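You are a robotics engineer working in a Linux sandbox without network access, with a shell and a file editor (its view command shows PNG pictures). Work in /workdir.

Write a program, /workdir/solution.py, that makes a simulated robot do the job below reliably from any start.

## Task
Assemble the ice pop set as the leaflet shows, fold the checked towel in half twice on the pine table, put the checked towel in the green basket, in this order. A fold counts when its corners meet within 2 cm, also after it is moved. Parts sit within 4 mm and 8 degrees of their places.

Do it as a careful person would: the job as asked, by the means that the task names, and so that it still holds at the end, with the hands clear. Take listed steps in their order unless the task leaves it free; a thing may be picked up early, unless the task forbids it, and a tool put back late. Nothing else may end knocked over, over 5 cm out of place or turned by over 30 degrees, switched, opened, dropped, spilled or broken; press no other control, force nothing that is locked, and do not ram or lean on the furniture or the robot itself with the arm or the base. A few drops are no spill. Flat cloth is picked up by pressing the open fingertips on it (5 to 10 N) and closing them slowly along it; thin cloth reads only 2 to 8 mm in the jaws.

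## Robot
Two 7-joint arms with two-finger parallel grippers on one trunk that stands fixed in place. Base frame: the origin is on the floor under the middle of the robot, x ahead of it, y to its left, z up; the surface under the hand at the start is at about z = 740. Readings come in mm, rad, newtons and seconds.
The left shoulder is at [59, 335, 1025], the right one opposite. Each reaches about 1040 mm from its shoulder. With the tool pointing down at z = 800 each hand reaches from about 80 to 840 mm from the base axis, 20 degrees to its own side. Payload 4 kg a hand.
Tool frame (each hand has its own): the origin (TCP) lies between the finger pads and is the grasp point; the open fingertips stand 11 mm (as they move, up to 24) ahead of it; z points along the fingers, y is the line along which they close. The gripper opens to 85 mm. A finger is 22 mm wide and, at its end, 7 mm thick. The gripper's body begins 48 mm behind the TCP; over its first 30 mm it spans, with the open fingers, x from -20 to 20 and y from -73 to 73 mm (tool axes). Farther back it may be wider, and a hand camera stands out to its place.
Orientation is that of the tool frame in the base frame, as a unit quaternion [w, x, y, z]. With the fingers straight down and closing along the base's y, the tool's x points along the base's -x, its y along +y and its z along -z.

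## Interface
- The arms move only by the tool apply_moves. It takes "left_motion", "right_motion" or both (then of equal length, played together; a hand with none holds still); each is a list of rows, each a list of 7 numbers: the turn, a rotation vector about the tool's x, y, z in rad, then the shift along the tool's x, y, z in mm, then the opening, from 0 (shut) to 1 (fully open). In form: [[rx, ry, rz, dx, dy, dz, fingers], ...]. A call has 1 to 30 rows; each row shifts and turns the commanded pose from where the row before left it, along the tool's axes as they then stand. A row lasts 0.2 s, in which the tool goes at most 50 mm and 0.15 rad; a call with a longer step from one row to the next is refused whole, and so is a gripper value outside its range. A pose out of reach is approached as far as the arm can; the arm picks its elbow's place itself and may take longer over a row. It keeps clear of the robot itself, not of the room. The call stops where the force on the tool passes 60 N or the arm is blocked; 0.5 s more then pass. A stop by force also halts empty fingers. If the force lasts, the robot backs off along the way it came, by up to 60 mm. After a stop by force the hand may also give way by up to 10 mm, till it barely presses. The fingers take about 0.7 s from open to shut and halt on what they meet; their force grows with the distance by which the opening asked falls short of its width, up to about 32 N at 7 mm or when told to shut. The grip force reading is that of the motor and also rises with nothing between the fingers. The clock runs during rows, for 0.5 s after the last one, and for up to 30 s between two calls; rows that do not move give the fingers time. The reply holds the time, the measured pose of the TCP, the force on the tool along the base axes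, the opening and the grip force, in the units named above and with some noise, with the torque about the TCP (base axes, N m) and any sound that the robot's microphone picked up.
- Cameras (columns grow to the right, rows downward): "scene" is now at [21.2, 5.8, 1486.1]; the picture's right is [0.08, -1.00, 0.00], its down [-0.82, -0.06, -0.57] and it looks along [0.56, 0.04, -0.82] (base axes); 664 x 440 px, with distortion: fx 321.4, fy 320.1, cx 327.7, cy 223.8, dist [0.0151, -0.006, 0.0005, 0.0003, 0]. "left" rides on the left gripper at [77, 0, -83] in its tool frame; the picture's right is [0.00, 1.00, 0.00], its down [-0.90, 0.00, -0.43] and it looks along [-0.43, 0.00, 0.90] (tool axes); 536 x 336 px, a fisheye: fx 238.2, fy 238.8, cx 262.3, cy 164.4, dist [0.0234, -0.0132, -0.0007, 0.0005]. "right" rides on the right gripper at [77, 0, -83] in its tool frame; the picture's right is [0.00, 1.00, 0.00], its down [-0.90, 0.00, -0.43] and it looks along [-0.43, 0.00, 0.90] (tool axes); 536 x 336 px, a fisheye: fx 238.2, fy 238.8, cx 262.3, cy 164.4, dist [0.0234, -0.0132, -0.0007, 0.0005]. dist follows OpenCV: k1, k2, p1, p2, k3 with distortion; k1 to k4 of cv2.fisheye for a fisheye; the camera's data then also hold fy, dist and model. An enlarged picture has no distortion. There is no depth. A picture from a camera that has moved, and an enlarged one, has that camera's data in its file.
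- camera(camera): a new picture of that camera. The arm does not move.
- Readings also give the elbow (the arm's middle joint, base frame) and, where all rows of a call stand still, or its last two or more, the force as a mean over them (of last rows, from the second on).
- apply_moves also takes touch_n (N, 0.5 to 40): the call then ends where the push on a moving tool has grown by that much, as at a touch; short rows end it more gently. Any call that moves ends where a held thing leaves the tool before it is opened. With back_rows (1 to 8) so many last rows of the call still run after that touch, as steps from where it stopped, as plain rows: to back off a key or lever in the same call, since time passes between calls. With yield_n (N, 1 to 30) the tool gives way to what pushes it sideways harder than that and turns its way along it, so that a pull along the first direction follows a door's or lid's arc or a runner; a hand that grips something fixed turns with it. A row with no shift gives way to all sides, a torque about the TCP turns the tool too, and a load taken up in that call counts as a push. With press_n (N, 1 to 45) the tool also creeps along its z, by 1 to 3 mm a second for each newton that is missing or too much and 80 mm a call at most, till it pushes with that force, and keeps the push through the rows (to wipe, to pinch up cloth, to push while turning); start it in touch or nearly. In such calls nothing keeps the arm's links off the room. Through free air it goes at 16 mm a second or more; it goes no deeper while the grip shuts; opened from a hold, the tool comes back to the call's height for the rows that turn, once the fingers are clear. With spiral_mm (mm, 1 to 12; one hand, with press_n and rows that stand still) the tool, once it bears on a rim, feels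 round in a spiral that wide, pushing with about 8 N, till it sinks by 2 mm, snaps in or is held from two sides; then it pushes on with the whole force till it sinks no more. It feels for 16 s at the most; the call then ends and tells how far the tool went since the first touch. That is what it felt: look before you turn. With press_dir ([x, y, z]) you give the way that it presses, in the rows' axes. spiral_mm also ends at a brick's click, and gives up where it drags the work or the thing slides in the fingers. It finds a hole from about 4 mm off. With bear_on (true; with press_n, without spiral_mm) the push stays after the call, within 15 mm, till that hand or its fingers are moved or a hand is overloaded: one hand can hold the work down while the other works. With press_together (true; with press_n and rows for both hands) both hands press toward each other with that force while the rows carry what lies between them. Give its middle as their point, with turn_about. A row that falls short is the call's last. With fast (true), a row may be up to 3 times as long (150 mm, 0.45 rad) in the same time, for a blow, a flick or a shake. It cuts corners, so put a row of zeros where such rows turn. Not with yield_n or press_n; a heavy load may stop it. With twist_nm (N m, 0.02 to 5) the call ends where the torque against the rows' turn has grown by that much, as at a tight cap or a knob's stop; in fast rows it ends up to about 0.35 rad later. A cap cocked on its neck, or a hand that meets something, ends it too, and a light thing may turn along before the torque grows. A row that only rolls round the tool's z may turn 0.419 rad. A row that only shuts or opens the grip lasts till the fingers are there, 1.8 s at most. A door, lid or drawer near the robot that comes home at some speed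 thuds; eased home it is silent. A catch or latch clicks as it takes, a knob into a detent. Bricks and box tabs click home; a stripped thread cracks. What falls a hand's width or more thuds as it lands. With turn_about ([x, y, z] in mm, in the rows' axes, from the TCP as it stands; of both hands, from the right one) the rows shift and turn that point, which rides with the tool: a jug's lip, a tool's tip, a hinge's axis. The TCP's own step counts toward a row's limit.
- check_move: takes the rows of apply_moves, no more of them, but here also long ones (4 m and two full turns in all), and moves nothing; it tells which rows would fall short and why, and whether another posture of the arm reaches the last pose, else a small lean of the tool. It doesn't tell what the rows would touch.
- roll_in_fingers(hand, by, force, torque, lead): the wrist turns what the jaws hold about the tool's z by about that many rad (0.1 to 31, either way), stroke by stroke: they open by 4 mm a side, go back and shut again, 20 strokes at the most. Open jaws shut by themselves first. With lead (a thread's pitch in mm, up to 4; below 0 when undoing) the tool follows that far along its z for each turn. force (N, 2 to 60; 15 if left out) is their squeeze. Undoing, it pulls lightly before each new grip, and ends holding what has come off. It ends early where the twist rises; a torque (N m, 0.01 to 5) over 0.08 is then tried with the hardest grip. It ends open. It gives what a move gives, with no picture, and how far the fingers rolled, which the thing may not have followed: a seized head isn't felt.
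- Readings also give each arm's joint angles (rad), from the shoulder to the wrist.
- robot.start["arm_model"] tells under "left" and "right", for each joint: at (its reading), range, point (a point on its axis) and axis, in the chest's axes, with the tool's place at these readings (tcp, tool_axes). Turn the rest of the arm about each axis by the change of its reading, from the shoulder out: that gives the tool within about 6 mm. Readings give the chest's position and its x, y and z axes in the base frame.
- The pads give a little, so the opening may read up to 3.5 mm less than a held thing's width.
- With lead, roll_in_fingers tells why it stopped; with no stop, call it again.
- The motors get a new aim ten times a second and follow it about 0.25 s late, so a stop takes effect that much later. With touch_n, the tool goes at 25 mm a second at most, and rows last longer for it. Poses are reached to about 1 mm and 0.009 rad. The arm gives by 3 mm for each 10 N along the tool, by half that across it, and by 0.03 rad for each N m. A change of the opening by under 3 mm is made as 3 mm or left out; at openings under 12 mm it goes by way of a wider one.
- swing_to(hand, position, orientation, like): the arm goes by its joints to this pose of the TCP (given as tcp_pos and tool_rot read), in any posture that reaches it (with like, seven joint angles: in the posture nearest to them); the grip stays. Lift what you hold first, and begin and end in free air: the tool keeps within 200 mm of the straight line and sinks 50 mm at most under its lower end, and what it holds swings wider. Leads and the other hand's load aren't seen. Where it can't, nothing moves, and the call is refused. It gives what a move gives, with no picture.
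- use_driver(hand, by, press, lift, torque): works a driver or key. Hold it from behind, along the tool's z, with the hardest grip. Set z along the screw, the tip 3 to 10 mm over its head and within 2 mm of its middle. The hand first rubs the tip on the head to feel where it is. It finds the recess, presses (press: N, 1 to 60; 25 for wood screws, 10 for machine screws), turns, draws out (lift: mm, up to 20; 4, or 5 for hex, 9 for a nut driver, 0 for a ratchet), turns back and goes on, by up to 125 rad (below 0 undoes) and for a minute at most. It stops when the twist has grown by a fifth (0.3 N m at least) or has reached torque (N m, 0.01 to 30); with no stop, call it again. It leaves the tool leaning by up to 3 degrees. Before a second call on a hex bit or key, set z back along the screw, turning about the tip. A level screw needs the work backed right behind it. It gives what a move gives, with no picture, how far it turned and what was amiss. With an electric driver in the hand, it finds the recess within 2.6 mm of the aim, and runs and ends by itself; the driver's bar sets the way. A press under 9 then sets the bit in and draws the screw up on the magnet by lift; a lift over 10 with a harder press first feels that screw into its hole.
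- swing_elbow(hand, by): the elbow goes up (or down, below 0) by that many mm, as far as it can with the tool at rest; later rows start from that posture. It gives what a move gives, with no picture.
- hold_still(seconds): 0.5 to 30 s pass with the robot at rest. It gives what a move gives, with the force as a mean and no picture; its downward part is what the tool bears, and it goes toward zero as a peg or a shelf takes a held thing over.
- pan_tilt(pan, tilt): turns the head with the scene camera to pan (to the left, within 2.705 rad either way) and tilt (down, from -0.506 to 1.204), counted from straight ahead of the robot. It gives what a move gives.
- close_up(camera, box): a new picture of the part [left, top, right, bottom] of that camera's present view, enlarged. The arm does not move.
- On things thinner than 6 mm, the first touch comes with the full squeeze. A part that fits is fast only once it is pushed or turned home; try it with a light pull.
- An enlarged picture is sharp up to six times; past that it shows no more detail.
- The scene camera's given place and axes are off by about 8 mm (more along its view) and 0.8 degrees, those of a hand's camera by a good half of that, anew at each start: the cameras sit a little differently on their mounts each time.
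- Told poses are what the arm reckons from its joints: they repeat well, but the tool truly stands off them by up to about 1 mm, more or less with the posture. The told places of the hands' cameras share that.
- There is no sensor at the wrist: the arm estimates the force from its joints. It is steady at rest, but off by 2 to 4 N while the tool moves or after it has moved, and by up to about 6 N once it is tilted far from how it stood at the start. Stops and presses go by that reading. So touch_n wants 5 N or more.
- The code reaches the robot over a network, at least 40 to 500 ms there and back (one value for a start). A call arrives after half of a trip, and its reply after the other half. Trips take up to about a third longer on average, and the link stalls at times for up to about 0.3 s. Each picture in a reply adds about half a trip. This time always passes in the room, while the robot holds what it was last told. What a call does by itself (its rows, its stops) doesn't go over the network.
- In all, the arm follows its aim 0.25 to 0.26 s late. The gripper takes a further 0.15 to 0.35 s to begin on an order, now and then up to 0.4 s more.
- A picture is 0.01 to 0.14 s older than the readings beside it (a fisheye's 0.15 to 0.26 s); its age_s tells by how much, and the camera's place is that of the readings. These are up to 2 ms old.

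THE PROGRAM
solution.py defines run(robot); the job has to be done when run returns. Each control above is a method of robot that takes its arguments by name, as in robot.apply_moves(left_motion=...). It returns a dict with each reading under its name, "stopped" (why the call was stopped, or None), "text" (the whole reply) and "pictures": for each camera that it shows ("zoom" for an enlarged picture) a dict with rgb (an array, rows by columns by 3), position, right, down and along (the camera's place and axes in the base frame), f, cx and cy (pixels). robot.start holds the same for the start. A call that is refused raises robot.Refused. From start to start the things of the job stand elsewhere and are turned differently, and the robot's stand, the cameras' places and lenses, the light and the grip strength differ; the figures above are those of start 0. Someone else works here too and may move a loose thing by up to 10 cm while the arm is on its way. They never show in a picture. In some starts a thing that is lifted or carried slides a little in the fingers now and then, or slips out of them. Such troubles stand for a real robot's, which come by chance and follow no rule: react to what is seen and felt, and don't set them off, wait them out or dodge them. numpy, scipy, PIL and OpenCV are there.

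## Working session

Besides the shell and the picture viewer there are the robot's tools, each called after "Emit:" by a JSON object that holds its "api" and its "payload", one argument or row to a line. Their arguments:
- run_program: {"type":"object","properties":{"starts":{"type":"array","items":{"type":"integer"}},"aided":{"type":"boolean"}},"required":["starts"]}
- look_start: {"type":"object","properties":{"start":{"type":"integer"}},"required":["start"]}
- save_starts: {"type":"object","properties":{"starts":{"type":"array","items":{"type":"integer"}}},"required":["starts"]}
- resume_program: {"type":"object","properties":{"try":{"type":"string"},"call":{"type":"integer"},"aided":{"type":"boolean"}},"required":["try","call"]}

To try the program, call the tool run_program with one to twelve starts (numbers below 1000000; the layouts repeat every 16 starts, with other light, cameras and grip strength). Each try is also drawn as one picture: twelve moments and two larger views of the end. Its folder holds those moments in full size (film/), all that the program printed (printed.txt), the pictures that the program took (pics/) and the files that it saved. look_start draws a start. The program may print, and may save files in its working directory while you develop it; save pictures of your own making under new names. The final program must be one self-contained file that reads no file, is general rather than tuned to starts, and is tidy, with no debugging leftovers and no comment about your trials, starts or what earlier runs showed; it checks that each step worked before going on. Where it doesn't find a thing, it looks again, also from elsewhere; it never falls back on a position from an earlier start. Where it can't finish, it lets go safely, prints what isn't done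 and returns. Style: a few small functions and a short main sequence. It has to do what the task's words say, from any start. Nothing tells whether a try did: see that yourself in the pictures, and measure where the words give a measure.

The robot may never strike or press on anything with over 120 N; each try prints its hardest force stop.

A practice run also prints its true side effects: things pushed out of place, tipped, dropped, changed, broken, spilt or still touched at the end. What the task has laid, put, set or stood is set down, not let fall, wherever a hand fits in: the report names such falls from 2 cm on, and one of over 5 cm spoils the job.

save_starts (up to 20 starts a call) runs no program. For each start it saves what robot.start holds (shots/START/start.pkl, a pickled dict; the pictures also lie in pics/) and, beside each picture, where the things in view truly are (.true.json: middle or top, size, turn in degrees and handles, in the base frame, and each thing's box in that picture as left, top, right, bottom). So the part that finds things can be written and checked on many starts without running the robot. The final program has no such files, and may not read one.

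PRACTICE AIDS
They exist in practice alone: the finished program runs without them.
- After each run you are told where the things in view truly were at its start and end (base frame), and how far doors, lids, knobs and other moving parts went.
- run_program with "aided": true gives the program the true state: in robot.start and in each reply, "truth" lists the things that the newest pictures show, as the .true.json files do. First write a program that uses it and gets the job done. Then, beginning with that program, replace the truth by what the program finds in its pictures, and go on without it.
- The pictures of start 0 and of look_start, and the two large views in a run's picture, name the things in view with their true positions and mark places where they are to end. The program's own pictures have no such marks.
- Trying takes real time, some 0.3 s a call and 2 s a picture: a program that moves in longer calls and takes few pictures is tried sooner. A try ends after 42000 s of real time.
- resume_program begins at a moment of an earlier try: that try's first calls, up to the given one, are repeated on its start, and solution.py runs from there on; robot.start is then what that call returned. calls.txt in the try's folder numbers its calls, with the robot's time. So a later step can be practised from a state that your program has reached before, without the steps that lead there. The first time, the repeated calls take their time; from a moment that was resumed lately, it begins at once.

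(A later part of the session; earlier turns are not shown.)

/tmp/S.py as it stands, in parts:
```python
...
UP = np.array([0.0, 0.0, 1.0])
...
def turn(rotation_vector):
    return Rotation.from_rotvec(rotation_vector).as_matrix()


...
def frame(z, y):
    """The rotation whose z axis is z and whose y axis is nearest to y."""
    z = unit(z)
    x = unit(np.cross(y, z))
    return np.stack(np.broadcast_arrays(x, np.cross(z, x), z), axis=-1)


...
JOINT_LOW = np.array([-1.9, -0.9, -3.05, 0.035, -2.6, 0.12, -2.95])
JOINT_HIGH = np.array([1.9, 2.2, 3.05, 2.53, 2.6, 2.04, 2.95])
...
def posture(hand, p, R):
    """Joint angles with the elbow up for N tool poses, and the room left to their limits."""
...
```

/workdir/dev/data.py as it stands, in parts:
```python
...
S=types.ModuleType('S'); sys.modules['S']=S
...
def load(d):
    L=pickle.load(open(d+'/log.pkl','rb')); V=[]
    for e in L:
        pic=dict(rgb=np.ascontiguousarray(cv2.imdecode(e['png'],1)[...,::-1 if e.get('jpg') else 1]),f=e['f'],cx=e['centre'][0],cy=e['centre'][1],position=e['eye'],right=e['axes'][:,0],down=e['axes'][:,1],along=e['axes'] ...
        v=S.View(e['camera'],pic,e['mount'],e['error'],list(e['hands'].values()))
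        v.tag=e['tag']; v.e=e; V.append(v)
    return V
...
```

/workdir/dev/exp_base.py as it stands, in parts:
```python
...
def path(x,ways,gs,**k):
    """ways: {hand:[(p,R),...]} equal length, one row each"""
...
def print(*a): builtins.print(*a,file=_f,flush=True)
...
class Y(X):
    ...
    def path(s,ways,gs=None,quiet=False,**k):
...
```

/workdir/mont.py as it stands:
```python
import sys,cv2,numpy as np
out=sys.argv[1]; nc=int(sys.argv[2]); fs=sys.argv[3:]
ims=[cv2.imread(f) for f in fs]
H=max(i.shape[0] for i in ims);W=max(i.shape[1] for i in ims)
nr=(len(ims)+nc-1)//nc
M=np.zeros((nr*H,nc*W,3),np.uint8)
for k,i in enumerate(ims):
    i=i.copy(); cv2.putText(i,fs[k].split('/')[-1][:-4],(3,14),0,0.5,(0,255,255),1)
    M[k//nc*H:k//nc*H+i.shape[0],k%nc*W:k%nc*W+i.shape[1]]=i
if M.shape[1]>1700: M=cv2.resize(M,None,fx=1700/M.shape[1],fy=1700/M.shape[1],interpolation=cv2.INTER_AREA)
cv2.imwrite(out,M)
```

```bash
cd /workdir && cat dev/hooks.py dev/data.py dev/s2.py mk.sh last.sh; cat dev/exp_base.py dev/e6.py
```

```text
# ================= dev hooks
import pickle, builtins, traceback, time
np.set_printoptions(suppress=True,linewidth=200,precision=2)
_f=open('out.txt','w')
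def say(*a): builtins.print(*a,file=_f,flush=True)
LOG=[]; TAG=['']; TRUTH=[None]; RIG=[None]
def tag(t): TAG[0]=t
def layout(robot):
    K=[484.8,465.7,514.6,473.3,460.3,419.4,445.2,427.5,491.6,540.1,535.4,480.1,493.4,537.8,430.1,483.1]
    return int(np.argmin(np.abs(np.array(K)-robot.start['left_tcp_pos'][0])))
_call=Rig.call
def _c(self,control,**k):
    RIG[0]=self
    try: r=_call(self,control,**k)
    except self.robot.Refused as e:
        say('REFUSED',control,str(e)[:200]); raise
    if r.get('truth'): TRUTH[0]=r['truth']
    if control=='check_move':
        if 'every row is in reach' not in r['text']: say('  check:',r['text'][:230].replace('\n',' '))
    elif 'left_tcp_pos' in r:
        extra=[l for l in r['text'].split('\n') if l and not any(l.startswith(a) for a in ['time_s','left_','right_','chest','head','stops so far']) and 'allow a turn' not in l and not(TAG[0]=='lower' and 'as much as was asked' in l)]
        hs=[h for h in SIDE if h+'_motion' in k or k.get('hand')==h]
        for h in hs:
            if VERBOSE or extra or control!='apply_moves':
                say(f"  {r['time_s']:.1f}",TAG[0],control[:5],h[0],np.round(r[h+'_tcp_pos'],1),'F',r[h+'_ft_force'],'w',r[h+'_gripper_width'],r[h+'_grip_force'],'q',np.round(r[h+'_joint angles'],1),' '.join(extra)[:160])
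    return r
Rig.call=_c
VERBOSE=False
_look=Rig.look
def _l(self,camera,point,radius):
    v=_look(self,camera,point,radius)
    LOG.append(dict(tag=TAG[0],camera=camera,point=np.array(point),radius=radius,png=cv2.imencode('.jpg',v.rgb[...,::-1],[cv2.IMWRITE_JPEG_QUALITY,97,cv2.IMWRITE_JPEG_SAMPLING_FACTOR,cv2.IMWRITE_JPEG_SAMPLING_FACTOR_444])[1],jpg=True,f=v.f,centre=v.centre,eye=v.told_eye,axes=v.told_axes,mount=v.mount,error=self.error[camera].copy(),
        hands={h:(*self.pose(h),self.width(h)) for h in SIDE},elbows={h:self.state[h+'_elbow'] for h in SIDE},t=self.state['time_s'],truth=TRUTH[0]))
    return v
Rig.look=_l
def now(): return RIG[0].state['time_s']
def desc(t):
    if t is None: return 'None'
    T=[u for u in TRUTH[0] or [] if t.kind in u['name'] and ('stick' in u['name'])==(t.kind in STICKS) and 'centre' in u]; e=''
    if T:
        u=min(T,key=lambda u:norm(t.p-u['centre'])); d=t.p-u['centre']+(25.5*UP if t.kind=='rack' else 0); e=f" e{d[0]:.1f},{d[1]:.1f},{d[2]:.1f} T{u.get('tilt',0):.0f}"
    return f"{t.kind[:3]} {t.p[0]:.0f},{t.p[1]:.0f},{t.p[2]:.0f} t{np.degrees(np.arccos(np.clip(t.axis[2],-1,1))):.0f} s{t.seen*100:.0f}"+e
def wrap(name,show=None):
    f=globals()[name]
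    def g(*a,**k):
        old=TAG[0]; TAG[0]=name; n=len(LOG)
        try: r=f(*a,**k)
        except Mishap as e:
            if not getattr(e,'said',0): say(f'{now():.0f} !! MISHAP in',name,e); e.said=1
            raise
        finally: TAG[0]=old
        if show:
            s=show(r,*a,**k)
            if s: say(f'{now():.0f} #{len(LOG)}',name,s)
        return r
    globals()[name]=g
FITS=[]
_fit=fit
def fit(thing,views,others=(),reaches=COARSE):
    r=_fit(thing,views,others,reaches); FITS.append(r); del FITS[:-14]; return r
deg=lambda R:np.degrees(np.arccos(-R[2,2]))
BENCH=[]
def _stock(b,views):
    BENCH.append((len(LOG),[(t.kind,t.p,t.R,t.seen) for t in [b.rack,b.board,*b.loose]],list(b.filled),b.clutter.astype(np.float32)))
    return f"filled {b.filled} "+' | '.join(desc(t) for t in [b.rack,*b.loose])
wrap('calibrate',lambda r,*a:f'{r:.2f}'); wrap('survey'); wrap('first_survey'); wrap('take_stock',_stock)
wrap('measure',lambda r,*a:desc(r)+' '+'/'.join(f'{t.seen*100:.0f}' for t in FITS[-2*len(a[1]):][1::2]))
wrap('is_seated',lambda r,s,v,o:(f"{r} {desc(FITS[-1])} dev {deviation(FITS[-1],s)[0]:.1f}" if len(v)==3 or FITS[-1].seen>.15 else ''))
wrap('pick_up',lambda r,rig,b,p:f"{r} {p.part.kind} seat {p.seat} c{p.cost:.1f} {deg(p.pick[1]):.0f}>{deg(p.place[1]):.0f} w{p.hold.width:.0f}:{rig.width('left')} g{rig.state['left_grip_force']}")
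wrap('held_part',lambda r,rig,k,h,o:f"slid {r[1].p-h.p} {np.degrees(turn_of(h.R.T@r[1].R)).round()}")
wrap('lower',lambda r,rig,pose,d:f"{r} d{rig.pose('left')[0]-pose[0]} F{rig.force('left')}")
wrap('put_down',lambda r,rig,b,p:desc(b.rack)); wrap('transfer'); wrap('track_rack'); wrap('set_aside'); wrap('withdraw')
def run(robot):
    TRUTH[0]=robot.start.get('truth')
    try: job(robot)
    except Exception: say(traceback.format_exc()); builtins.print('EXC')
    say('END',now())
    pickle.dump(RIG[0].error,open('err.pkl','wb')); pickle.dump(LOG,open('log.pkl','wb')); pickle.dump(BENCH,open('bench.pkl','wb'))
"""offline helpers: load logged views"""
import pickle,glob,sys,cv2,numpy as np,os
def source():
    return ''.join(open(f).read() for f in sorted(glob.glob('/workdir/src/[a-y]_*.py')))
import types
S=types.ModuleType('S'); sys.modules['S']=S
open('/tmp/S.py','w').write(source())
exec(compile(source(),'/tmp/S.py','exec'),S.__dict__)
np.set_printoptions(suppress=True,linewidth=200,precision=2)
def load(d):
    L=pickle.load(open(d+'/log.pkl','rb')); V=[]
    for e in L:
        pic=dict(rgb=np.ascontiguousarray(cv2.imdecode(e['png'],1)[...,::-1 if e.get('jpg') else 1]),f=e['f'],cx=e['centre'][0],cy=e['centre'][1],position=e['eye'],right=e['axes'][:,0],down=e['axes'][:,1],along=e['axes'][:,2])
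        v=S.View(e['camera'],pic,e['mount'],e['error'],list(e['hands'].values()))
        v.tag=e['tag']; v.e=e; V.append(v)
    return V
def sheet(out,ims,nc,W=1700,labels=None):
    w=W//nc; h=int(w*max(i.shape[0]/i.shape[1] for i in ims)); T=[]
    for k,a in enumerate(ims):
        if a.ndim==2: a=np.dstack([np.clip(a*255 if a.dtype!=np.uint8 else a,0,255).astype(np.uint8)]*3)
        s=min(w/a.shape[1],h/a.shape[0]); a=cv2.resize(a,None,fx=s,fy=s,interpolation=cv2.INTER_AREA if s<1 else cv2.INTER_CUBIC)[:h,:w]
        im=np.zeros((h,w,3),np.uint8); im[:a.shape[0],:a.shape[1]]=a[:,:,::-1]
        if labels: cv2.putText(im,str(labels[k]),(3,14),0,0.5,(0,255,255),1)
        T.append(im)
    while len(T)%nc: T.append(T[0]*0)
    cv2.imwrite('/workdir/pics/'+out,np.vstack([np.hstack(T[i:i+nc]) for i in range(0,len(T),nc)]))
import json
def truth(layout):
    T={}
    for c in ['scene','left','right']:
        for t in json.load(open(f'/workdir/shots/{layout%16}/pics/000_{c}.true.json'))['things']:
            T[(t['name'],tuple(t.get('centre',t.get('top',[0]))))]=t
    return list(T.values())
def kind(name):
    for k in ('mold','funnel','rack'):
        if k in name: return k
    if 'stick' in name: return name.split()[0]
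def loadc(d):
    V=load(d)
    if os.path.exists(d+'/err.pkl'):
        err=pickle.load(open(d+'/err.pkl','rb'))
        for v in V: v.correct(err[v.camera])
    return V
def start_of(d): return int(d.rstrip('/').split('start')[1])
class Plot:
    def __init__(s,x0,x1,y0,y1,W=600,H=600,step=.5):
        s.b=(x0,x1,y0,y1); s.im=np.full((H,W,3),255,np.uint8)
        for x in np.arange(np.ceil(x0/step)*step,x1,step): cv2.line(s.im,s.px(x,y0),s.px(x,y1),(215,)*3); cv2.putText(s.im,f'{x:g}',s.px(x,y0),0,.4,(0,0,0))
        for y in np.arange(np.ceil(y0/step)*step,y1,step): cv2.line(s.im,s.px(x0,y),s.px(x1,y),(215,)*3); cv2.putText(s.im,f'{y:g}',s.px(x0,y),0,.4,(0,0,0))
    def px(s,x,y):
        x0,x1,y0,y1=s.b;H,W=s.im.shape[:2]; return int((x-x0)/(x1-x0)*W),int(H-1-(y-y0)/(y1-y0)*H)
    def dot(s,q,c,r=2,fill=-1):
        for x,y in np.reshape(q,(-1,2)): cv2.circle(s.im,s.px(x,y),r,c,fill)

def overlay(v,things,others=(),z=1):
    im=cv2.resize(v.rgb,None,fx=z,fy=z,interpolation=cv2.INTER_CUBIC)
    for t in things:
        P,N,sc=S.outline(v,t,others)
        for q in v.project(P): cv2.circle(im,tuple(np.int32(((q+.5)*z-.5)*16)),12,(0,255,255),-1,cv2.LINE_AA,4)
    return im
def job(robot):
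    rig=Rig(robot)
    assemble(rig)
    cross_to(rig,viewpoint(np.array([520.,560,1170]),PARTS_AREA,1.57)); rig.look('scene',PARTS_AREA,300)
#!/bin/bash
# mk.sh EXPERIMENT : src/*.py + dev hooks + experiment (defines job(robot))
cd /workdir; cat src/[a-y]_*.py dev/hooks.py "$@" > solution.py; python3 -m py_compile solution.py; date
#!/bin/bash
# last.sh N : show out.txt of last N runs
cd /workdir; date; for d in $(ls -d runs/* | tail -$1); do echo $d; cat $d/out.txt | sed "s/\.0,/,/g; s/\.0\]/]/g; s/'own_corners'://; s/'lies_open'/open/" | cut -c1-${2:-220}; done
import pickle, time
class X:
    def __init__(s, robot):
        s.robot=robot; s.r=dict(robot.start); s.n=0; s.log=[]
        if 'left_tcp_pos' not in s.r: s.r=robot.hold_still(seconds=0.5)
    def call(s,name,**k):
        r=getattr(s.robot,name)(**k)
        if 'left_tcp_pos' in r: s.r=r
        if 'truth' in r and r['truth']: s.truth=r['truth']
        return r
    def pose(s,h): return np.array(s.r[h+'_tcp_pos']),from_quat(s.r[h+'_tool_rot'])
    def rows(s,p0,R0,p,R,g,n):
        rv=rotvec(R0.T@R); rows=[];Rc=R0
        for i in range(n):
            rows.append([float(a) for a in list(rv/n)+list(Rc.T@((p-p0)/n))+[g]]); Rc=Rc@turn(rv/n)
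        return rows
    def go(s,h,p,R,g=1.0,step=45,**k):
        p=np.array(p,float);p0,R0=s.pose(h)
        n=int(max(np.linalg.norm(p-p0)/step,np.linalg.norm(rotvec(R0.T@R))/0.14))+1
        rows=s.rows(p0,R0,p,R,g,n)
        for i in range(0,n,30): r=s.call('apply_moves',**{h+'_motion':rows[i:i+30]},**k)
        s.rep(h,p,R,r)
        return r
    def rep(s,h,p,R,r):
        extra=[l for l in r['text'].split('\n') if not any(l.startswith(a) for a in ['time_s','left_','right_','chest','head'])]
        print(f"{r['time_s']:.1f}",h,np.round(p,1),'err',np.round(s.pose(h)[0]-p,1),np.round(rotvec(s.pose(h)[1].T@R),3),'F',r[h+'_ft_force'],'w',r[h+'_gripper_width'],r[h+'_grip_force'],'q',np.round(r[h+'_joint angles'],2),r['stopped'],extra)
    def swing(s,h,p,R,like=None):
        k={} if like is None else {'like':list(map(float,like))}
        r=s.call('swing_to',hand=h,position=list(map(float,p)),orientation=to_quat(R),**k); s.rep(h,np.array(p),R,r); return r
    def pic(s,cam,box=None,tag=''):
        r=s.call('camera',camera=cam) if box is None else s.call('close_up',camera=cam,box=[float(b) for b in box])
        p=list(r['pictures'].values())[0]
        s.log.append(dict(tag=tag,cam=cam,box=box,pic=p,state={k:v for k,v in s.r.items() if k not in('pictures','truth')},truth=r.get('truth')))
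        return p
    def save(s): pickle.dump(s.log,open('log.pkl','wb'))
def Rz(a): return turn([0,0,np.radians(a)])
def Ry(a): return turn([0,np.radians(a),0])
def Rx(a): return turn([np.radians(a),0,0])
NAT=Rz(180)@DOWN
def pinproj(p,X_):
    d=np.array(X_)-p['position']; z=d@p['along']
    return np.array([p['cx']+p['f']*(d@p['right'])/z,p['cy']+p['f']*(d@p['down'])/z])
np.set_printoptions(suppress=True,linewidth=200)
def tipz(w): return np.sqrt(57.15**2-(w/2-6)**2)-33
def frame(z,y):
    z=unit(z); y=unit(np.array(y,float)-z*(np.array(y,float)@z)); return np.column_stack([np.cross(y,z),y,z])
def path(x,ways,gs,**k):
    """ways: {hand:[(p,R),...]} equal length, one row each"""
    rows={}
    for h,w in ways.items():
        p0,R0=x.pose(h); rows[h]=[]
        for i,(p,R) in enumerate(w):
            g=gs[i] if hasattr(gs,'__len__') else gs
            rows[h].append([float(a) for a in list(rotvec(R0.T@R))+list(R0.T@(p-p0))+[g]]); p0,R0=p,R
    n=len(w)
    for i in range(0,n,30): r=x.call('apply_moves',**{h+'_motion':rows[h][i:i+30] for h in rows},**k)
    for h,w in ways.items(): x.rep(h,w[-1][0],w[-1][1],r)
def line(x,goals,g,step=40,**k):
    n=1
    for h,(p,R) in goals.items():
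        p0,R0=x.pose(h); n=max(n,int(max(np.linalg.norm(p-p0)/step,np.linalg.norm(rotvec(R0.T@R))/0.14))+1)
    ways={}
    for h,(p,R) in goals.items():
        p0,R0=x.pose(h); rv=rotvec(R0.T@R)
        ways[h]=[(p0+(p-p0)*t,R0@turn(rv*t)) for t in np.arange(1,n+1)/n]
    path(x,ways,g,**k)
def towel(x):
    for t in x.truth:
        if t['name']=='checked towel': return t
def look(x,tag,c=None,w=330):
    sc=x.robot.start['pictures'].get('scene') or x.__dict__.get('sc') or x.__dict__.setdefault('sc',x.pic('scene'))
    u=pinproj(sc,c); s=w/np.linalg.norm(np.array(c)-sc['position'])*sc['f']
    x.pic('scene',np.clip([u[0]-s,u[1]-s*.66,u[0]+s,u[1]+s*.66],0,[664,440,664,440]),tag)
    t=towel(x)
    if t: print(tag,{k:v for k,v in t.items() if k not in('name','box','centre','corners')})
import builtins
_f=open('out.txt','w')
def print(*a): builtins.print(*a,file=_f,flush=True)
def layout(robot):
    K=[484.8,465.7,514.6,473.3,460.3,419.4,445.2,427.5,491.6,540.1,535.4,480.1,493.4,537.8,430.1,483.1]
    return int(np.argmin(np.abs(np.array(K)-robot.start['left_tcp_pos'][0])))
class Y(X):
    """tracks the commanded pose"""
    def __init__(s,robot):
        X.__init__(s,robot); s.cmd={h:s.pose(h) for h in('left','right')}; s.g={'left':1.,'right':1.}
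        s.truth=robot.start.get('truth')
    def swing(s,h,p,R,like=None):
        r=X.swing(s,h,p,R,like); s.cmd[h]=(np.array(p,float),R); return r
    def sync(s,*hs):
        for h in hs: s.cmd[h]=s.pose(h)
    def path(s,ways,gs=None,quiet=False,**k):
        rows={}
        for h,w in ways.items():
            p0,R0=s.cmd[h]; rows[h]=[]
            for i,(p,R) in enumerate(w):
                g=s.g[h] if gs is None else gs[i] if hasattr(gs,'__len__') else gs
                rows[h].append([float(a) for a in list(rotvec(R0.T@R))+list(R0.T@(p-p0))+[g]]); p0,R0=p,R
            s.cmd[h]=(p0,R0); s.g[h]=g
        for i in range(0,len(w),30):
            r=s.call('apply_moves',**{h+'_motion':rows[h][i:i+30] for h in rows},**k)
            bad=r['stopped'] or 'out of reach' in r['text']
            if bad: break
        for h,w in ways.items():
            if bad or not quiet: s.rep(h,w[-1][0],w[-1][1],r)
        if bad: s.sync(*ways)
        return r
    def line(s,goals,g=None,step=40,**k):
        return s.via([goals],g,step,**k)
    def via(s,seq,g=None,step=40,**k):
        ways={h:[] for h in seq[0]}; cur=dict(s.cmd)
        for goals in seq:
            n=1
            for h,(p,R) in goals.items():
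                p0,R0=cur[h]; n=max(n,int(max(np.linalg.norm(p-p0)/step,np.linalg.norm(rotvec(R0.T@R))/0.14))+1)
            for h,(p,R) in goals.items():
                p0,R0=cur[h]; rv=rotvec(R0.T@R)
                ways[h]+=[(p0+(p-p0)*t,R0@turn(rv*t)) for t in np.arange(1,n+1)/n]; cur[h]=(p,R)
        return s.path(ways,g,**k)
    def rep(s,h,p,R,r):
        extra=[l for l in r['text'].split('\n') if not any(l.startswith(a) for a in ['time_s','left_','right_','chest','head']) and 'allow a turn' not in l]
        print(f"{r['time_s']:.1f}",h[0],np.round(p).astype(int),'e',np.round(s.pose(h)[0]-p,1),'F',r[h+'_ft_force'],'w',r[h+'_gripper_width'],r[h+'_grip_force'],extra or '')
def pinch(x,G,w,F=7):
    x.line({h:(P-R[:,2]*tipz(w)+UP*(6+11*abs(R[2,0])),R) for h,(P,R) in G.items()},w/85,quiet=True)
    for h,(P,R) in G.items():
        d={'press_dir':[float(a) for a in R.T@-UP]}
        x.call('apply_moves',**{h+'_motion':[[0,0,0,0,0,0,w/85]]*5},press_n=F,**d)
    for h,(P,R) in G.items():
        d={'press_dir':[float(a) for a in R.T@-UP]}
        r=x.call('apply_moves',**{h+'_motion':[[0,0,0,0,0,0,float(g)] for g in np.linspace(w/85,0,5)[1:]]+[[0]*7]*2},press_n=F,**d); x.rep(h,P,R,r)
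        x.g[h]=0.; p,R=x.cmd[h]; x.cmd[h]=(np.array([p[0],p[1],x.pose(h)[0][2]-2]),R)
def gaps(x):
    t=towel(x)
    if not t: return
    C=np.array(t['own_corners']); print('   GAPS',[int(np.linalg.norm(C[i]-C[j])) for i,j in[(0,3),(1,2),(0,1),(3,2),(0,2),(1,3)]])
def rollto(x,goals):
    """move to goals, rolling the way joint 7 allows"""
    seq=[{}, {}, {}]
    for h,(p,R) in goals.items():
        p0,R0=x.cmd[h]; q=x.r[h+'_joint angles']; q1=posture(h,p,R)[0][0]
        ax=np.cross(R0[:,2],R[:,2]); S=unit(ax)*np.arctan2(np.linalg.norm(ax),R0[:,2]@R[:,2])
        tw=rotvec((turn(S)@R0).T@R)[2]; want=SIDE[h]*(q1[6]-q[6])
        tw=min([tw,tw-2*np.pi,tw+2*np.pi],key=lambda a:abs(a-want))
        for i in range(3):
            t=(i+1)/3; seq[i][h]=(p0+(p-p0)*t,turn(S*t)@R0@turn([0,0,tw*t]))
    return x.via(seq,quiet=True)
def poses(G,u,end,s,z,a=0):
    out={}
    for h,(P,R) in G.items():
        Rt=turn(np.cross(UP,u)*np.radians(a))@R
        out[h]=(P+end+u*s+UP*z-Rt[:,2]*24,Rt)
    return out
def release(x,G,w=.35):
    x.path({h:[x.cmd[h]]*2 for h in G},[w,w],quiet=True)
    x.via([{h:(x.cmd[h][0]-x.cmd[h][1][:,2]*50,x.cmd[h][1]) for h in G},{h:(x.cmd[h][0]-x.cmd[h][1][:,2]*50+UP*100,G[h][1]) for h in G}],step=30,quiet=True)
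def pinch2(x,G,w,F=7,n=5):
    x.line({h:(P-R[:,2]*tipz(w)+UP*(8+11*abs(R[2,0])),R) for h,(P,R) in G.items()},w/85,quiet=True)
    x.call('apply_moves',**{h+'_motion':[[0,0,0,0,0,0,w/85]]*6 for h in G},press_n=F)
    for h,(P,R) in G.items(): x.rep(h,P,R,x.r)
    r=x.call('apply_moves',**{h+'_motion':[[0,0,0,0,0,0,float(g)] for g in np.linspace(w/85,0,n)[1:]]+[[0]*7]*2 for h in G},press_n=F)
    for h,(P,R) in G.items():
        x.rep(h,P,R,r); x.g[h]=0.; x.cmd[h]=(x.pose(h)[0]-UP*2,R)
def fold1(x,V):
    C=np.array(towel(x)['own_corners']);C[:,2]=741; mid=C.mean(0)
    u=unit(C[2]+C[3]-C[0]-C[1]); v=unit(C[1]+C[2]-C[0]-C[3])
    G={'left':((C[0]+C[3])/2+v*16,frame(-UP,u)),'right':((C[1]+C[2])/2-v*16,frame(-UP,-u))}
    if x.r['left_joint angles'][1]<0: x.swing('left',G['left'][0]+UP*200,G['left'][1],[0,0.4,0,1.4,0,1.3,0])
    rollto(x,{h:(P+UP*200,R) for h,(P,R) in G.items()})
    pinch2(x,G,56)
    G={h:(P-v*SIDE[h]*4,R) for h,(P,R) in G.items()}
    s=np.clip(560-mid[0],40,135); e=u*s
    x.via([poses(G,u,e,-s,175),poses(G,u,e,-280,170),poses(G,u,e,-270,160),poses(G,u,e,-190,125),poses(G,u,e,-35,25,15),poses(G,u,e,0,12,15)],step=28)
    release(x,G)
    rollto(x,{'left':(np.array([400,300,1000.]),x.cmd['left'][1]),'right':(x.cmd['right'][0]+v*30,x.cmd['right'][1])})
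    look(x,'fold1',mid); gaps(x)
def fold2(x,V):
    C=np.array(towel(x)['own_corners']);C[:,2]=742
    v=unit(C[1]+C[2]-C[0]-C[3]); u=np.cross(UP,v)
    P=C.mean(0)+u*80
    G={'right':(P,frame(-UP,v))}
    rollto(x,{'right':(P+UP*60,G['right'][1])})
    pinch2(x,G,V['w2'],V['F'])
    if V['again']:
        x.path({'right':[x.cmd['right']]},.15,quiet=True)
        x.line({'right':(x.cmd['right'][0]+UP*12,G['right'][1])},quiet=True)
        x.path({'right':[x.cmd['right']]},V['again']/85,quiet=True)
        pinch2(x,G,V['again'],V['F'])
    x.pic('right',[150,40,380,270],'pinched2')
    d=-v; e=d*110
    x.via([poses(G,d,e,-110,285),poses(G,d,e,-340,275)],step=30)
    look(x,'hang2',P+UP*100); gaps(x)
    x.via([poses(G,d,e,-325,255),poses(G,d,e,-250,215),poses(G,d,e,-35,28,15),poses(G,d,e,0,16,15)],step=25)
    release(x,G)
    x.line({'right':(P+v*250+UP*200,G['right'][1])},quiet=True)
    look(x,'fold2',P,220); gaps(x)
    return v,P
def stow(x,V,v,P):
    T={t['name']:t for t in x.robot.start['truth']}
    B=T['towel basket']; edge=T['pine table']['top'][1]-930
    b=np.array(B['top']); a=np.radians(B['yaw']); d=np.array([np.cos(a),np.sin(a),0]); d*=-np.sign(d[1]); far=np.cross(UP,d)
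    C=np.array(towel(x)['own_corners']);C[:,2]=742; u=np.cross(UP,v)
    c=C.mean(0)+u*80
    S=c-v*62; R=frame(-UP,-u); w=70
    rollto(x,{'right':(S+UP*70,R)})
    x.line({'right':(S+UP*(tipz(w)+14),R)},w/85,quiet=True)
    x.call('apply_moves',right_motion=[[0,0,0,0,0,0,w/85]]*6,press_n=4)
    goal=np.array([min(S[0],470),edge+62-V['over'],742]); sh=goal-S
    R2=frame(-UP,[-1,0,0]); p0=x.cmd['right'][0]
    x.line({'right':(p0+sh,R2)},step=20,press_n=4)
    x.sync('right'); x.line({'right':(x.cmd['right'][0]+UP*150,R2)},quiet=True)
    look(x,'over',goal,200); gaps(x); print('edge',edge)
    way=[(-135,265,0),(-120,235,0),(-60,175,5),(70,35,15),(95,12,20)]
    def wp(s,z,tr,t):
        R=turn(far*np.radians(tr))@turn(d*np.radians(t))@frame(-UP,d)
        if R[:,2]@d>0: R=turn(far*np.radians(-tr))@turn(d*np.radians(t))@frame(-UP,d)
        return b-far*8+d*s+UP*z-R[:,2]*24,R
    ts=[next((t for t in range(0,70,5) if posture('right',*wp(*k,t))[2][0]>0.15),70) for k in way]
    def gp(t):
        z=np.array([np.sin(np.radians(t)),np.cos(np.radians(t)),0]); R=frame(z,-UP)
        return np.array([goal[0],edge-4-11*z[0],744])-z*24,R
    tg=next((t for t in range(min(ts[-1],40),50,5) if posture('right',gp(t)[0]-[0,60,0],gp(t)[1])[2][0]>0.15),45)
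    ts=[max(t,min(tg,25)) for t in ts]
    p,R=gp(tg); print('tilts',ts,tg,posture('right',p,R)[0].round(2))
    rollto(x,{'right':(p+[0,-60,160],R)})
    x.via([{'right':(p+[0,-60,-8],R)},{'right':(p+[0,0,-8],R)}],1.0,step=30)
    x.pic('right',[150,40,380,270],'flat')
    x.path({'right':[(p+[0,0,-8+2*k],R) for k in range(1,5)]+[(p,R)]*2},[.7,.45,.25,.1,0,0])
    x.pic('right',[150,40,380,270],'flat2'); gaps(x)
    R1=wp(0,0,0,tg)[1]; R1=turn(UP*np.arctan2(-1*d[0],-d[1]))@R1
    tip=p+R[:,2]*24
    Rm=R@turn(rotvec(R.T@R1)*.5)
    x.via([{'right':(tip+[0,15,60]-Rm[:,2]*24,Rm)},{'right':(tip+[0,170,300]-R1[:,2]*24,R1)}],step=25)
    look(x,'hang3',goal+[0,170,150]); gaps(x)
    W=[{'right':wp(*k,t)} for k,t in zip(way,ts)]
    x.via([{'right':(W[0]['right'][0]+UP*55,W[0]['right'][1])},W[0]],step=30)
    x.via(W[1:],step=20)
    look(x,'in',b,220); gaps(x)
    p,R=x.cmd['right']
    x.path({'right':[(p,R)]*2},.2,quiet=True)
    x.via([{'right':(p+d*10+UP*15,R)},{'right':(p+d*20+UP*100,R)},{'right':(np.array([550,-500,1000.]),R)}],step=30)
    look(x,'end',b,200); gaps(x)
def run(robot):
    x=Y(robot)
    L=layout(robot)
    V=dict(w2=58,F=7,again=0,over=42)
    V.update({2:{},15:dict(again=50),6:{},11:dict(again=50),1:dict(w2=64),3:dict(w2=64,F=9),4:dict(w2=54,again=56),5:dict(F=5),9:dict(F=10,over=35),10:dict(again=44,over=35)}[L])
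    print(V)
    fold1(x,V)
    v,P=fold2(x,V)
    x.save()
    stow(x,V,v,P)
    x.save()
```

```bash
cd /workdir && for d in runs/008_*; do echo "== $d $(head -1 $d/out.txt)"; grep -E "GAPS|^(fold1|hang2|fold2|over|hang3|in|end) " $d/out.txt | sed "s/\.0,/,/g; s/\.0\]/]/g; s/'own_corners'://; s/'lies_open'/open/" | cut -c1-200 | paste - - 2>/dev/null | head -3; done
```

```text
== runs/008_start1 {'w2': 64, 'F': 7, 'again': 0, 'over': 42}
fold1 {'top_z': 757,  [[402, 66, 743], [428, -429, 747], [430, -434, 741], [406, 64, 741]], open: 0.5}	   GAPS [4, 8, 495, 498, 500, 493]
hang2 {'top_z': 1044,  [[434, -431, 808], [469, -435, 779], [462, -427, 777], [479, -405, 781]], open: 0.07}	   GAPS [58, 10, 45, 28, 41, 31]
fold2 {'top_z': 769,  [[405, -262, 741], [458, -312, 747], [451, -310, 741], [474, -297, 741]], open: 0.28}	   GAPS [77, 9, 73, 26, 66, 22]
== runs/008_start10 {'w2': 58, 'F': 7, 'again': 44, 'over': 35}
fold1 {'top_z': 759,  [[443, 27, 743], [402, -466, 746], [403, -472, 741], [445, 24, 741]], open: 0.51}	   GAPS [4, 7, 494, 497, 500, 491]
hang2 {'top_z': 1048,  [[413, -465, 793], [421, -485, 796], [425, -478, 792], [429, -471, 791]], open: 0.05}	   GAPS [17, 9, 21, 8, 17, 16]
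fold2 {'top_z': 758,  [[414, -314, 741], [420, -328, 750], [420, -328, 743], [421, -326, 741]], open: 0.25}	   GAPS [13, 7, 17, 3, 15, 9]
== runs/008_start11 {'w2': 58, 'F': 7, 'again': 50, 'over': 42}
fold1 {'top_z': 759,  [[373, 135, 743], [385, -360, 747], [389, -365, 741], [376, 133, 741]], open: 0.51}	   GAPS [4, 8, 495, 498, 500, 493]
hang2 {'top_z': 1052,  [[402, -341, 807], [391, -362, 799], [397, -355, 794], [402, -351, 793]], open: 0.06}	   GAPS [17, 10, 25, 6, 19, 16]
fold2 {'top_z': 772,  [[400, -179, 741], [403, -225, 748], [405, -225, 742], [411, -221, 741]], open: 0.25}	   GAPS [43, 6, 46, 7, 46, 11]
== runs/008_start15 {'w2': 58, 'F': 7, 'again': 50, 'over': 42}
fold1 {'top_z': 756,  [[421, 33, 743], [424, -462, 748], [422, -468, 741], [423, 30, 741]], open: 0.5}	   GAPS [4, 9, 495, 498, 501, 492]
hang2 {'top_z': 1057,  [[452, -453, 810], [477, -470, 802], [461, -454, 789], [455, -452, 790]], open: 0.07}	   GAPS [20, 26, 31, 6, 22, 30]
fold2 {'top_z': 766,  [[443, -291, 741], [464, -319, 749], [456, -323, 742], [453, -320, 741]], open: 0.26}	   GAPS [30, 11, 35, 4, 34, 13]
== runs/008_start2 {'w2': 58, 'F': 7, 'again': 0, 'over': 42}
fold1 {'top_z': 757,  [[431, -9, 743], [425, -504, 748], [423, -509, 741], [435, -11, 741]], open: 0.51}	   GAPS [4, 8, 495, 498, 500, 493]
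hang2 {'top_z': 1040,  [[468, -497, 792], [454, -514, 775], [457, -506, 769], [453, -503, 770]], open: 0.07}	   GAPS [27, 10, 27, 5, 27, 12]
fold2 {'top_z': 770,  [[463, -358, 741], [445, -384, 747], [449, -386, 742], [447, -382, 741]], open: 0.24}	   GAPS [28, 6, 32, 4, 31, 6]
== runs/008_start3 {'w2': 64, 'F': 9, 'again': 0, 'over': 42}
fold1 {'top_z': 760,  [[381, 11, 758], [370, -479, 746], [375, -485, 741], [382, 11, 741]], open: 0.5}	   GAPS [17, 9, 490, 496, 496, 490]
hang2 {'top_z': 1043,  [[395, -401, 810], [340, -500, 820], [352, -488, 809], [371, -422, 808]], open: 0.06}	   GAPS [31, 20, 113, 68, 97, 84]
fold2 {'top_z': 774,  [[358, -276, 741], [347, -333, 749], [350, -307, 752], [357, -305, 741]], open: 0.24}	   GAPS [29, 26, 58, 13, 33, 30]
== runs/008_start4 {'w2': 54, 'F': 7, 'again': 56, 'over': 42}
fold1 {'top_z': 757,  [[431, 25, 743], [414, -470, 746], [416, -476, 741], [435, 22, 741]], open: 0.51}	   GAPS [5, 8, 495, 498, 501, 492]
hang2 {'top_z': 1049,  [[407, -439, 800], [415, -460, 799], [423, -454, 795], [424, -450, 795]], open: 0.05}	   GAPS [20, 10, 22, 4, 22, 14]
fold2 {'top_z': 759,  [[410, -314, 741], [420, -330, 750], [422, -330, 743], [424, -325, 742]], open: 0.26}	   GAPS [17, 7, 20, 5, 20, 10]
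== runs/008_start5 {'w2': 58, 'F': 5, 'again': 0, 'over': 42}
fold1 {'top_z': 758,  [[414, 49, 743], [430, -446, 746], [432, -451, 741], [417, 46, 741]], open: 0.51}	   GAPS [4, 7, 495, 497, 500, 492]
hang2 {'top_z': 1035,  [[443, -416, 779], [459, -442, 776], [465, -434, 771], [451, -431, 772]], open: 0.06}	   GAPS [18, 11, 30, 14, 29, 14]
fold2 {'top_z': 765,  [[427, -305, 741], [446, -327, 748], [451, -329, 742], [440, -325, 741]], open: 0.27}	   GAPS [23, 8, 29, 11, 33, 9]
== runs/008_start6 {'w2': 58, 'F': 7, 'again': 0, 'over': 42}
fold1 {'top_z': 759,  [[424, 109, 743], [420, -386, 747], [423, -392, 741], [428, 106, 741]], open: 0.51}	   GAPS [5, 9, 495, 498, 501, 492]
hang2 {'top_z': 1031,  [[491, -366, 775], [454, -412, 776], [545, -379, 741], [548, -339, 741]], open: 0.12}	   GAPS [71, 102, 59, 40, 65, 124]
fold2 {'top_z': 788,  [[485, -234, 741], [434, -255, 746], [604, -308, 747], [546, -253, 741]], open: 0.26}	   GAPS [63, 178, 55, 80, 140, 112]
== runs/008_start9 {'w2': 58, 'F': 10, 'again': 0, 'over': 35}
fold1 {'top_z': 760,  [[402, 66, 743], [440, -428, 746], [446, -434, 741], [405, 62, 741]], open: 0.5}	   GAPS [5, 9, 495, 497, 501, 491]
hang2 {'top_z': 1029,  [[454, -453, 779], [533, -425, 777], [586, -380, 741], [532, -353, 741]], open: 0.12}	   GAPS [132, 78, 83, 60, 155, 80]
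fold2 {'top_z': 780,  [[438, -296, 747], [542, -298, 749], [656, -318, 745], [612, -318, 748]], open: 0.27}	   GAPS [175, 115, 104, 44, 219, 72]
```

```bash
cd /workdir && python3 -c "
import json
for L in range(16):
    T={t['name']:t for t in json.load(open(f'shots/{L}/pics/000_scene.true.json'))['things']}
    t=T['checked towel']; b=T['towel basket']; tb=T['pine table']
    r=[v for k,v in T.items() if 'rack' in k][0]
    print(L,[[round(a) for a in c[:2]] for c in t['own_corners']],'B',b['top'][:2],b['yaw'],'table',tb['top'][:2],tb.get('yaw'),'rack',r['centre'][:2],r['yaw'])
print(t); print(b); print(tb); print(list(T))
"; cat runs/008_start10/out.txt | cut -c1-200 | head -40
```

```text
0 [[246, 158], [285, -331], [591, -312], [560, 180]] B [848.0, 31.0] -93.0 table [660.0, 555.0] 90.0 rack [349.0, 328.0] -87.0
1 [[248, 49], [278, -440], [585, -427], [563, 65]] B [812.0, -161.0] -98.0 table [660.0, 455.0] 90.0 rack [307.0, 303.0] -87.0
2 [[373, -18], [367, -508], [674, -517], [688, -24]] B [948.0, -230.0] -115.0 table [760.0, 355.0] 90.0 rack [406.0, 126.0] -92.0
3 [[225, 11], [219, -479], [526, -488], [540, 5]] B [719.0, -198.0] -92.0 table [610.0, 405.0] 90.0 rack [264.0, 204.0] -91.0
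4 [[343, 19], [327, -471], [634, -486], [657, 7]] B [849.0, -189.0] -69.0 table [710.0, 405.0] 90.0 rack [359.0, 257.0] -74.0
5 [[262, 34], [282, -455], [589, -449], [577, 44]] B [766.0, -121.0] -94.0 table [660.0, 455.0] 90.0 rack [314.0, 304.0] -96.0
6 [[284, 102], [281, -388], [588, -395], [599, 98]] B [767.0, -122.0] -98.0 table [660.0, 505.0] 90.0 rack [307.0, 282.0] -89.0
7 [[278, 112], [282, -378], [589, -381], [593, 112]] B [817.0, -65.0] -107.0 table [660.0, 505.0] 90.0 rack [326.0, 301.0] -89.0
8 [[332, 141], [316, -349], [623, -363], [646, 129]] B [809.0, -70.0] -84.0 table [710.0, 555.0] 90.0 rack [378.0, 357.0] -85.0
9 [[254, 44], [297, -444], [603, -423], [568, 69]] B [768.0, -128.0] -71.0 table [660.0, 455.0] 90.0 rack [297.0, 289.0] -93.0
10 [[341, 28], [302, -461], [608, -490], [655, 0]] B [804.0, -199.0] -85.0 table [710.0, 405.0] 90.0 rack [363.0, 212.0] -85.0
11 [[220, 124], [234, -366], [541, -363], [534, 131]] B [709.0, -132.0] -81.0 table [610.0, 505.0] 90.0 rack [276.0, 319.0] -93.0
12 [[259, 141], [275, -349], [582, -344], [573, 150]] B [847.0, -77.0] -114.0 table [660.0, 505.0] 90.0 rack [306.0, 298.0] -88.0
13 [[252, 58], [291, -431], [597, -412], [566, 80]] B [801.0, -102.0] -80.0 table [660.0, 455.0] 90.0 rack [319.0, 228.0] 97.0
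14 [[343, 98], [314, -391], [620, -415], [657, 77]] B [779.0, -96.0] -94.0 table [710.0, 505.0] 90.0 rack [382.0, 342.0] -80.0
15 [[355, 22], [359, -468], [666, -470], [669, 23]] B [930.0, -151.0] -67.0 table [760.0, 405.0] 90.0 rack [414.0, 252.0] -112.0
{'name': 'checked towel', 'centre': [511.0, -223.0, 741.0], 'corners': [[355.0, 22.0, 741.0], [359.0, -468.0, 744.0], [666.0, -470.0, 741.0], [669.0, 23.0, 741.0]], 'top_z': 756.0, 'own_corners': [[355.0, 22.0, 741.0], [359.0, -468.0, 744.0], [666.0, -470.0, 741.0], [669.0, 23.0, 741.0]], 'lies_open': 0.96, 'box': [289, 190, 450, 286]}
{'name': 'towel basket', 'top': [930.0, -151.0, 744.0], 'size': [314.0, 214.0], 'yaw': -67.0}
{'name': 'pine table', 'top': [760.0, 405.0, 740.0], 'size': [1860.0, 830.0], 'yaw': 90.0}
['ice pop rack', 'ice pop mold', 'red pop stick', 'orange pop stick', 'green pop stick', 'purple pop stick', 'small yellow funnel', 'checked towel', 'pine table', 'towel basket', 'drying board', 'green clothespin', 'white clothespin']
{'w2': 58, 'F': 7, 'again': 44, 'over': 35}
12.4 l [497  -2 741] e [ 0.1 -0.7 21.1] F [-2.9, 3.2, 6.9] w 56.8 1.4 
12.4 r [ 456 -460  741] e [ 0.3  0.8 20.3] F [-0.4, 0.2, 7.6] w 56.8 1.9 
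20.7 l [497  -2 741] e [ 0.9 -1.3 25.3] F [-0.5, 0.5, 6.3] w 2.5 41.9 
20.7 r [ 456 -460  741] e [ 1.  -0.3 24.6] F [2.6, 1.2, 7.4] w 2.0 41.5 
27.9 l [586  -6 776] e [-2.   1.1 -3.2] F [-0.9, 1.7, -1.1] w 2.5 41.5 
27.9 r [ 545 -472  776] e [-0.9  1.2 -0.4] F [0.9, -0.4, 1.2] w 2.0 41.9 
fold1 {'top_z': 759.0, 'own_corners': [[443.0, 27.0, 743.0], [402.0, -466.0, 746.0], [403.0, -472.0, 741.0], [445.0, 24.0, 741.0]], 'lies_open': 0.51}
   GAPS [4, 7, 494, 497, 500, 491]
40.5 r [ 503 -228  742] e [-2.1  0.9 19.5] F [0.8, -3.0, 6.2] w 58.5 0.6 
45.5 r [ 503 -228  742] e [-0.8  1.2 24.2] F [2.3, -1.0, 6.1] w 4.5 41.5 
51.7 r [ 503 -228  742] e [-1.5 -0.3 22.1] F [0.2, -1.1, 4.7] w 44.5 0.9 
54.9 r [ 503 -228  742] e [-0.1  0.3 24.1] F [1.2, -1.1, 7.9] w 3.9 42.1 
59.9 r [ 484 -458 1041] e [-1.   0.5 -2.1] F [3.3, -1.7, 0.8] w 3.9 42.1 
hang2 {'top_z': 1048.0, 'own_corners': [[413.0, -465.0, 793.0], [421.0, -485.0, 796.0], [425.0, -478.0, 792.0], [429.0, -471.0, 791.0]], 'lies_open': 0.05}
   GAPS [17, 9, 21, 8, 17, 16]
65.3 r [ 513 -113  781] e [-1.7  0.  -1.3] F [0.6, -1.0, 1.4] w 3.9 41.3 
fold2 {'top_z': 758.0, 'own_corners': [[414.0, -314.0, 741.0], [420.0, -328.0, 750.0], [420.0, -328.0, 743.0], [421.0, -326.0, 741.0]], 'lies_open': 0.25}
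   GAPS [13, 7, 17, 3, 15, 9]
80.0 r [ 470 -498  772] e [ -0.3  -0.2 -11.8] F [0.9, 0.0, 5.2] w 70.3 0.8 
over {'top_z': 759.0, 'own_corners': [[386.0, -530.0, 741.0], [393.0, -545.0, 750.0], [392.0, -544.0, 743.0], [393.0, -541.0, 741.0]], 'lies_open': 0.26}
   GAPS [13, 7, 18, 3, 15, 9]
edge -525.0
tilts [25, 25, 25, 25, 25] 35 [[-1.14  1.53  0.    1.28 -1.07  1.73  1.29]]
87.5 r [ 456 -555  736] e [-0.3  0.4 -1.2] F [2.1, 1.2, -1.0] w 85.1 0.0 
89.8 r [ 456 -555  744] e [-0.2 -1.3 -1. ] F [0.7, -1.9, -0.8] w 2.8 41.9 
   GAPS [13, 7, 19, 3, 15, 9]
94.0 r [ 456 -365 1064] e [ 1.6  2.1 -1.7] F [0.5, 1.2, -0.7] w 2.5 41.5 
hang3 {'top_z': 1046.0, 'own_corners': [[402.0, -390.0, 841.0], [397.0, -366.0, 1043.0], [402.0, -389.0, 1044.0], [478.0, -415.0, 1022.0]], 'lies_open': 0.1}
   GAPS [197, 23, 203, 83, 203, 96]
98.2 r [ 774  -66 1031] e [ 0.2  2.4 -5.1] F [1.9, -1.2, -0.3] w 2.5 42.3 
102.6 r [ 795 -303  776] e [1.3 1.6 2.6] F [2.9, 0.5, 6.9] w 2.5 41.8 
in {'top_z': 807.0, 'own_corners': [[746.0, -191.0, 773.0], [734.0, -312.0, 764.0], [775.0, -312.0, 746.0], [783.0, -277.0, 744.0]], 'lies_open': 0.21}
   GAPS [98, 44, 121, 35, 127, 63]
108.6 r [ 550 -500 1000] e [ 1.7  3.3 -1.5] F [2.6, -0.8, -1.6] w 16.5 0.0 
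end {'top_z': 806.0, 'own_corners': [[745.0, -190.0, 774.0], [733.0, -316.0, 749.0], [776.0, -311.0, 745.0], [782.0, -276.0, 745.0]], 'lies_open': 0.22}
   GAPS [98, 43, 129, 35, 128, 63]
```

```bash
cd /workdir
cat > /tmp/r.py <<'E'
import sys; sys.path.insert(0,'dev')
from data import *
from S import *
S.JOINT_LOW[:]=[-2.8,-0.9,-3.05,.035,-2.9,.12,-3]; S.JOINT_HIGH[:]=[2.8,2.2,3.05,2.53,2.9,2.04,3]
def P(tip,t,phi):
    R=turn([-np.radians(phi),0,0])@frame([np.sin(np.radians(t)),np.cos(np.radians(t)),0],-UP)
    return np.array(tip,float)-R[:,2]*24,R
for edge in (-375,-425,-475,-525,-575):
    for phi in (0,15,30):
        print(edge,phi,[(x,next((t for t in range(0,70,5) if min(posture('right',*P([x,edge-d,742],t,phi))[1][0] for d in (5,55))>0.1),None)) for x in (300,350,400,450,500,550)])
E
python3 /tmp/r.py; ls runs/008_start10 runs/008_start10/pics
```

```text
-375 0 [(300, 0), (350, 0), (400, 0), (450, 5), (500, 5), (550, 10)]
-375 15 [(300, 0), (350, 0), (400, 0), (450, 0), (500, 0), (550, 0)]
-375 30 [(300, 0), (350, 0), (400, 0), (450, 0), (500, 0), (550, 0)]
-425 0 [(300, 0), (350, 5), (400, 10), (450, 10), (500, 15), (550, 15)]
-425 15 [(300, 0), (350, 0), (400, 0), (450, 0), (500, 0), (550, 5)]
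-425 30 [(300, 0), (350, 0), (400, 0), (450, 0), (500, 0), (550, 0)]
-475 0 [(300, 15), (350, 15), (400, 20), (450, 20), (500, 20), (550, 25)]
-475 15 [(300, 0), (350, 0), (400, 0), (450, 5), (500, 10), (550, 10)]
-475 30 [(300, 0), (350, 0), (400, 0), (450, 0), (500, 0), (550, 0)]
-525 0 [(300, 25), (350, 25), (400, 30), (450, 30), (500, 30), (550, 30)]
-525 15 [(300, 0), (350, 5), (400, 10), (450, 15), (500, 15), (550, 20)]
-525 30 [(300, 0), (350, 0), (400, 0), (450, 0), (500, 0), (550, 5)]
-575 0 [(300, 40), (350, 35), (400, 35), (450, 35), (500, 35), (550, 35)]
-575 15 [(300, 20), (350, 20), (400, 20), (450, 20), (500, 25), (550, 25)]
-575 30 [(300, 0), (350, 0), (400, 0), (450, 5), (500, 10), (550, 15)]
runs/008_start10:
calls.txt
film
film.png
log.pkl
out.txt
pics
printed.txt
solution.py

runs/008_start10/pics:
000_left.json
000_left.png
000_right.json
000_right.png
000_scene.json
000_scene.png
015_zoom.json
015_zoom.png
029_zoom.json
029_zoom.png
032_zoom.json
032_zoom.png
039_zoom.json
039_zoom.png
046_zoom.json
046_zoom.png
050_zoom.json
050_zoom.png
052_zoom.json
052_zoom.png
055_zoom.json
055_zoom.png
059_zoom.json
059_zoom.png
063_zoom.json
063_zoom.png
```

```bash
cd /workdir && python3 mont.py pics/m.png 4 runs/008_start10/pics/0{15,29,32,39,46,50,52,55}_zoom.png && python3 -c "
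import cv2; print(cv2.imread('/workdir/pics/m.png').shape)"
```

```text
(686, 1700, 3)
```

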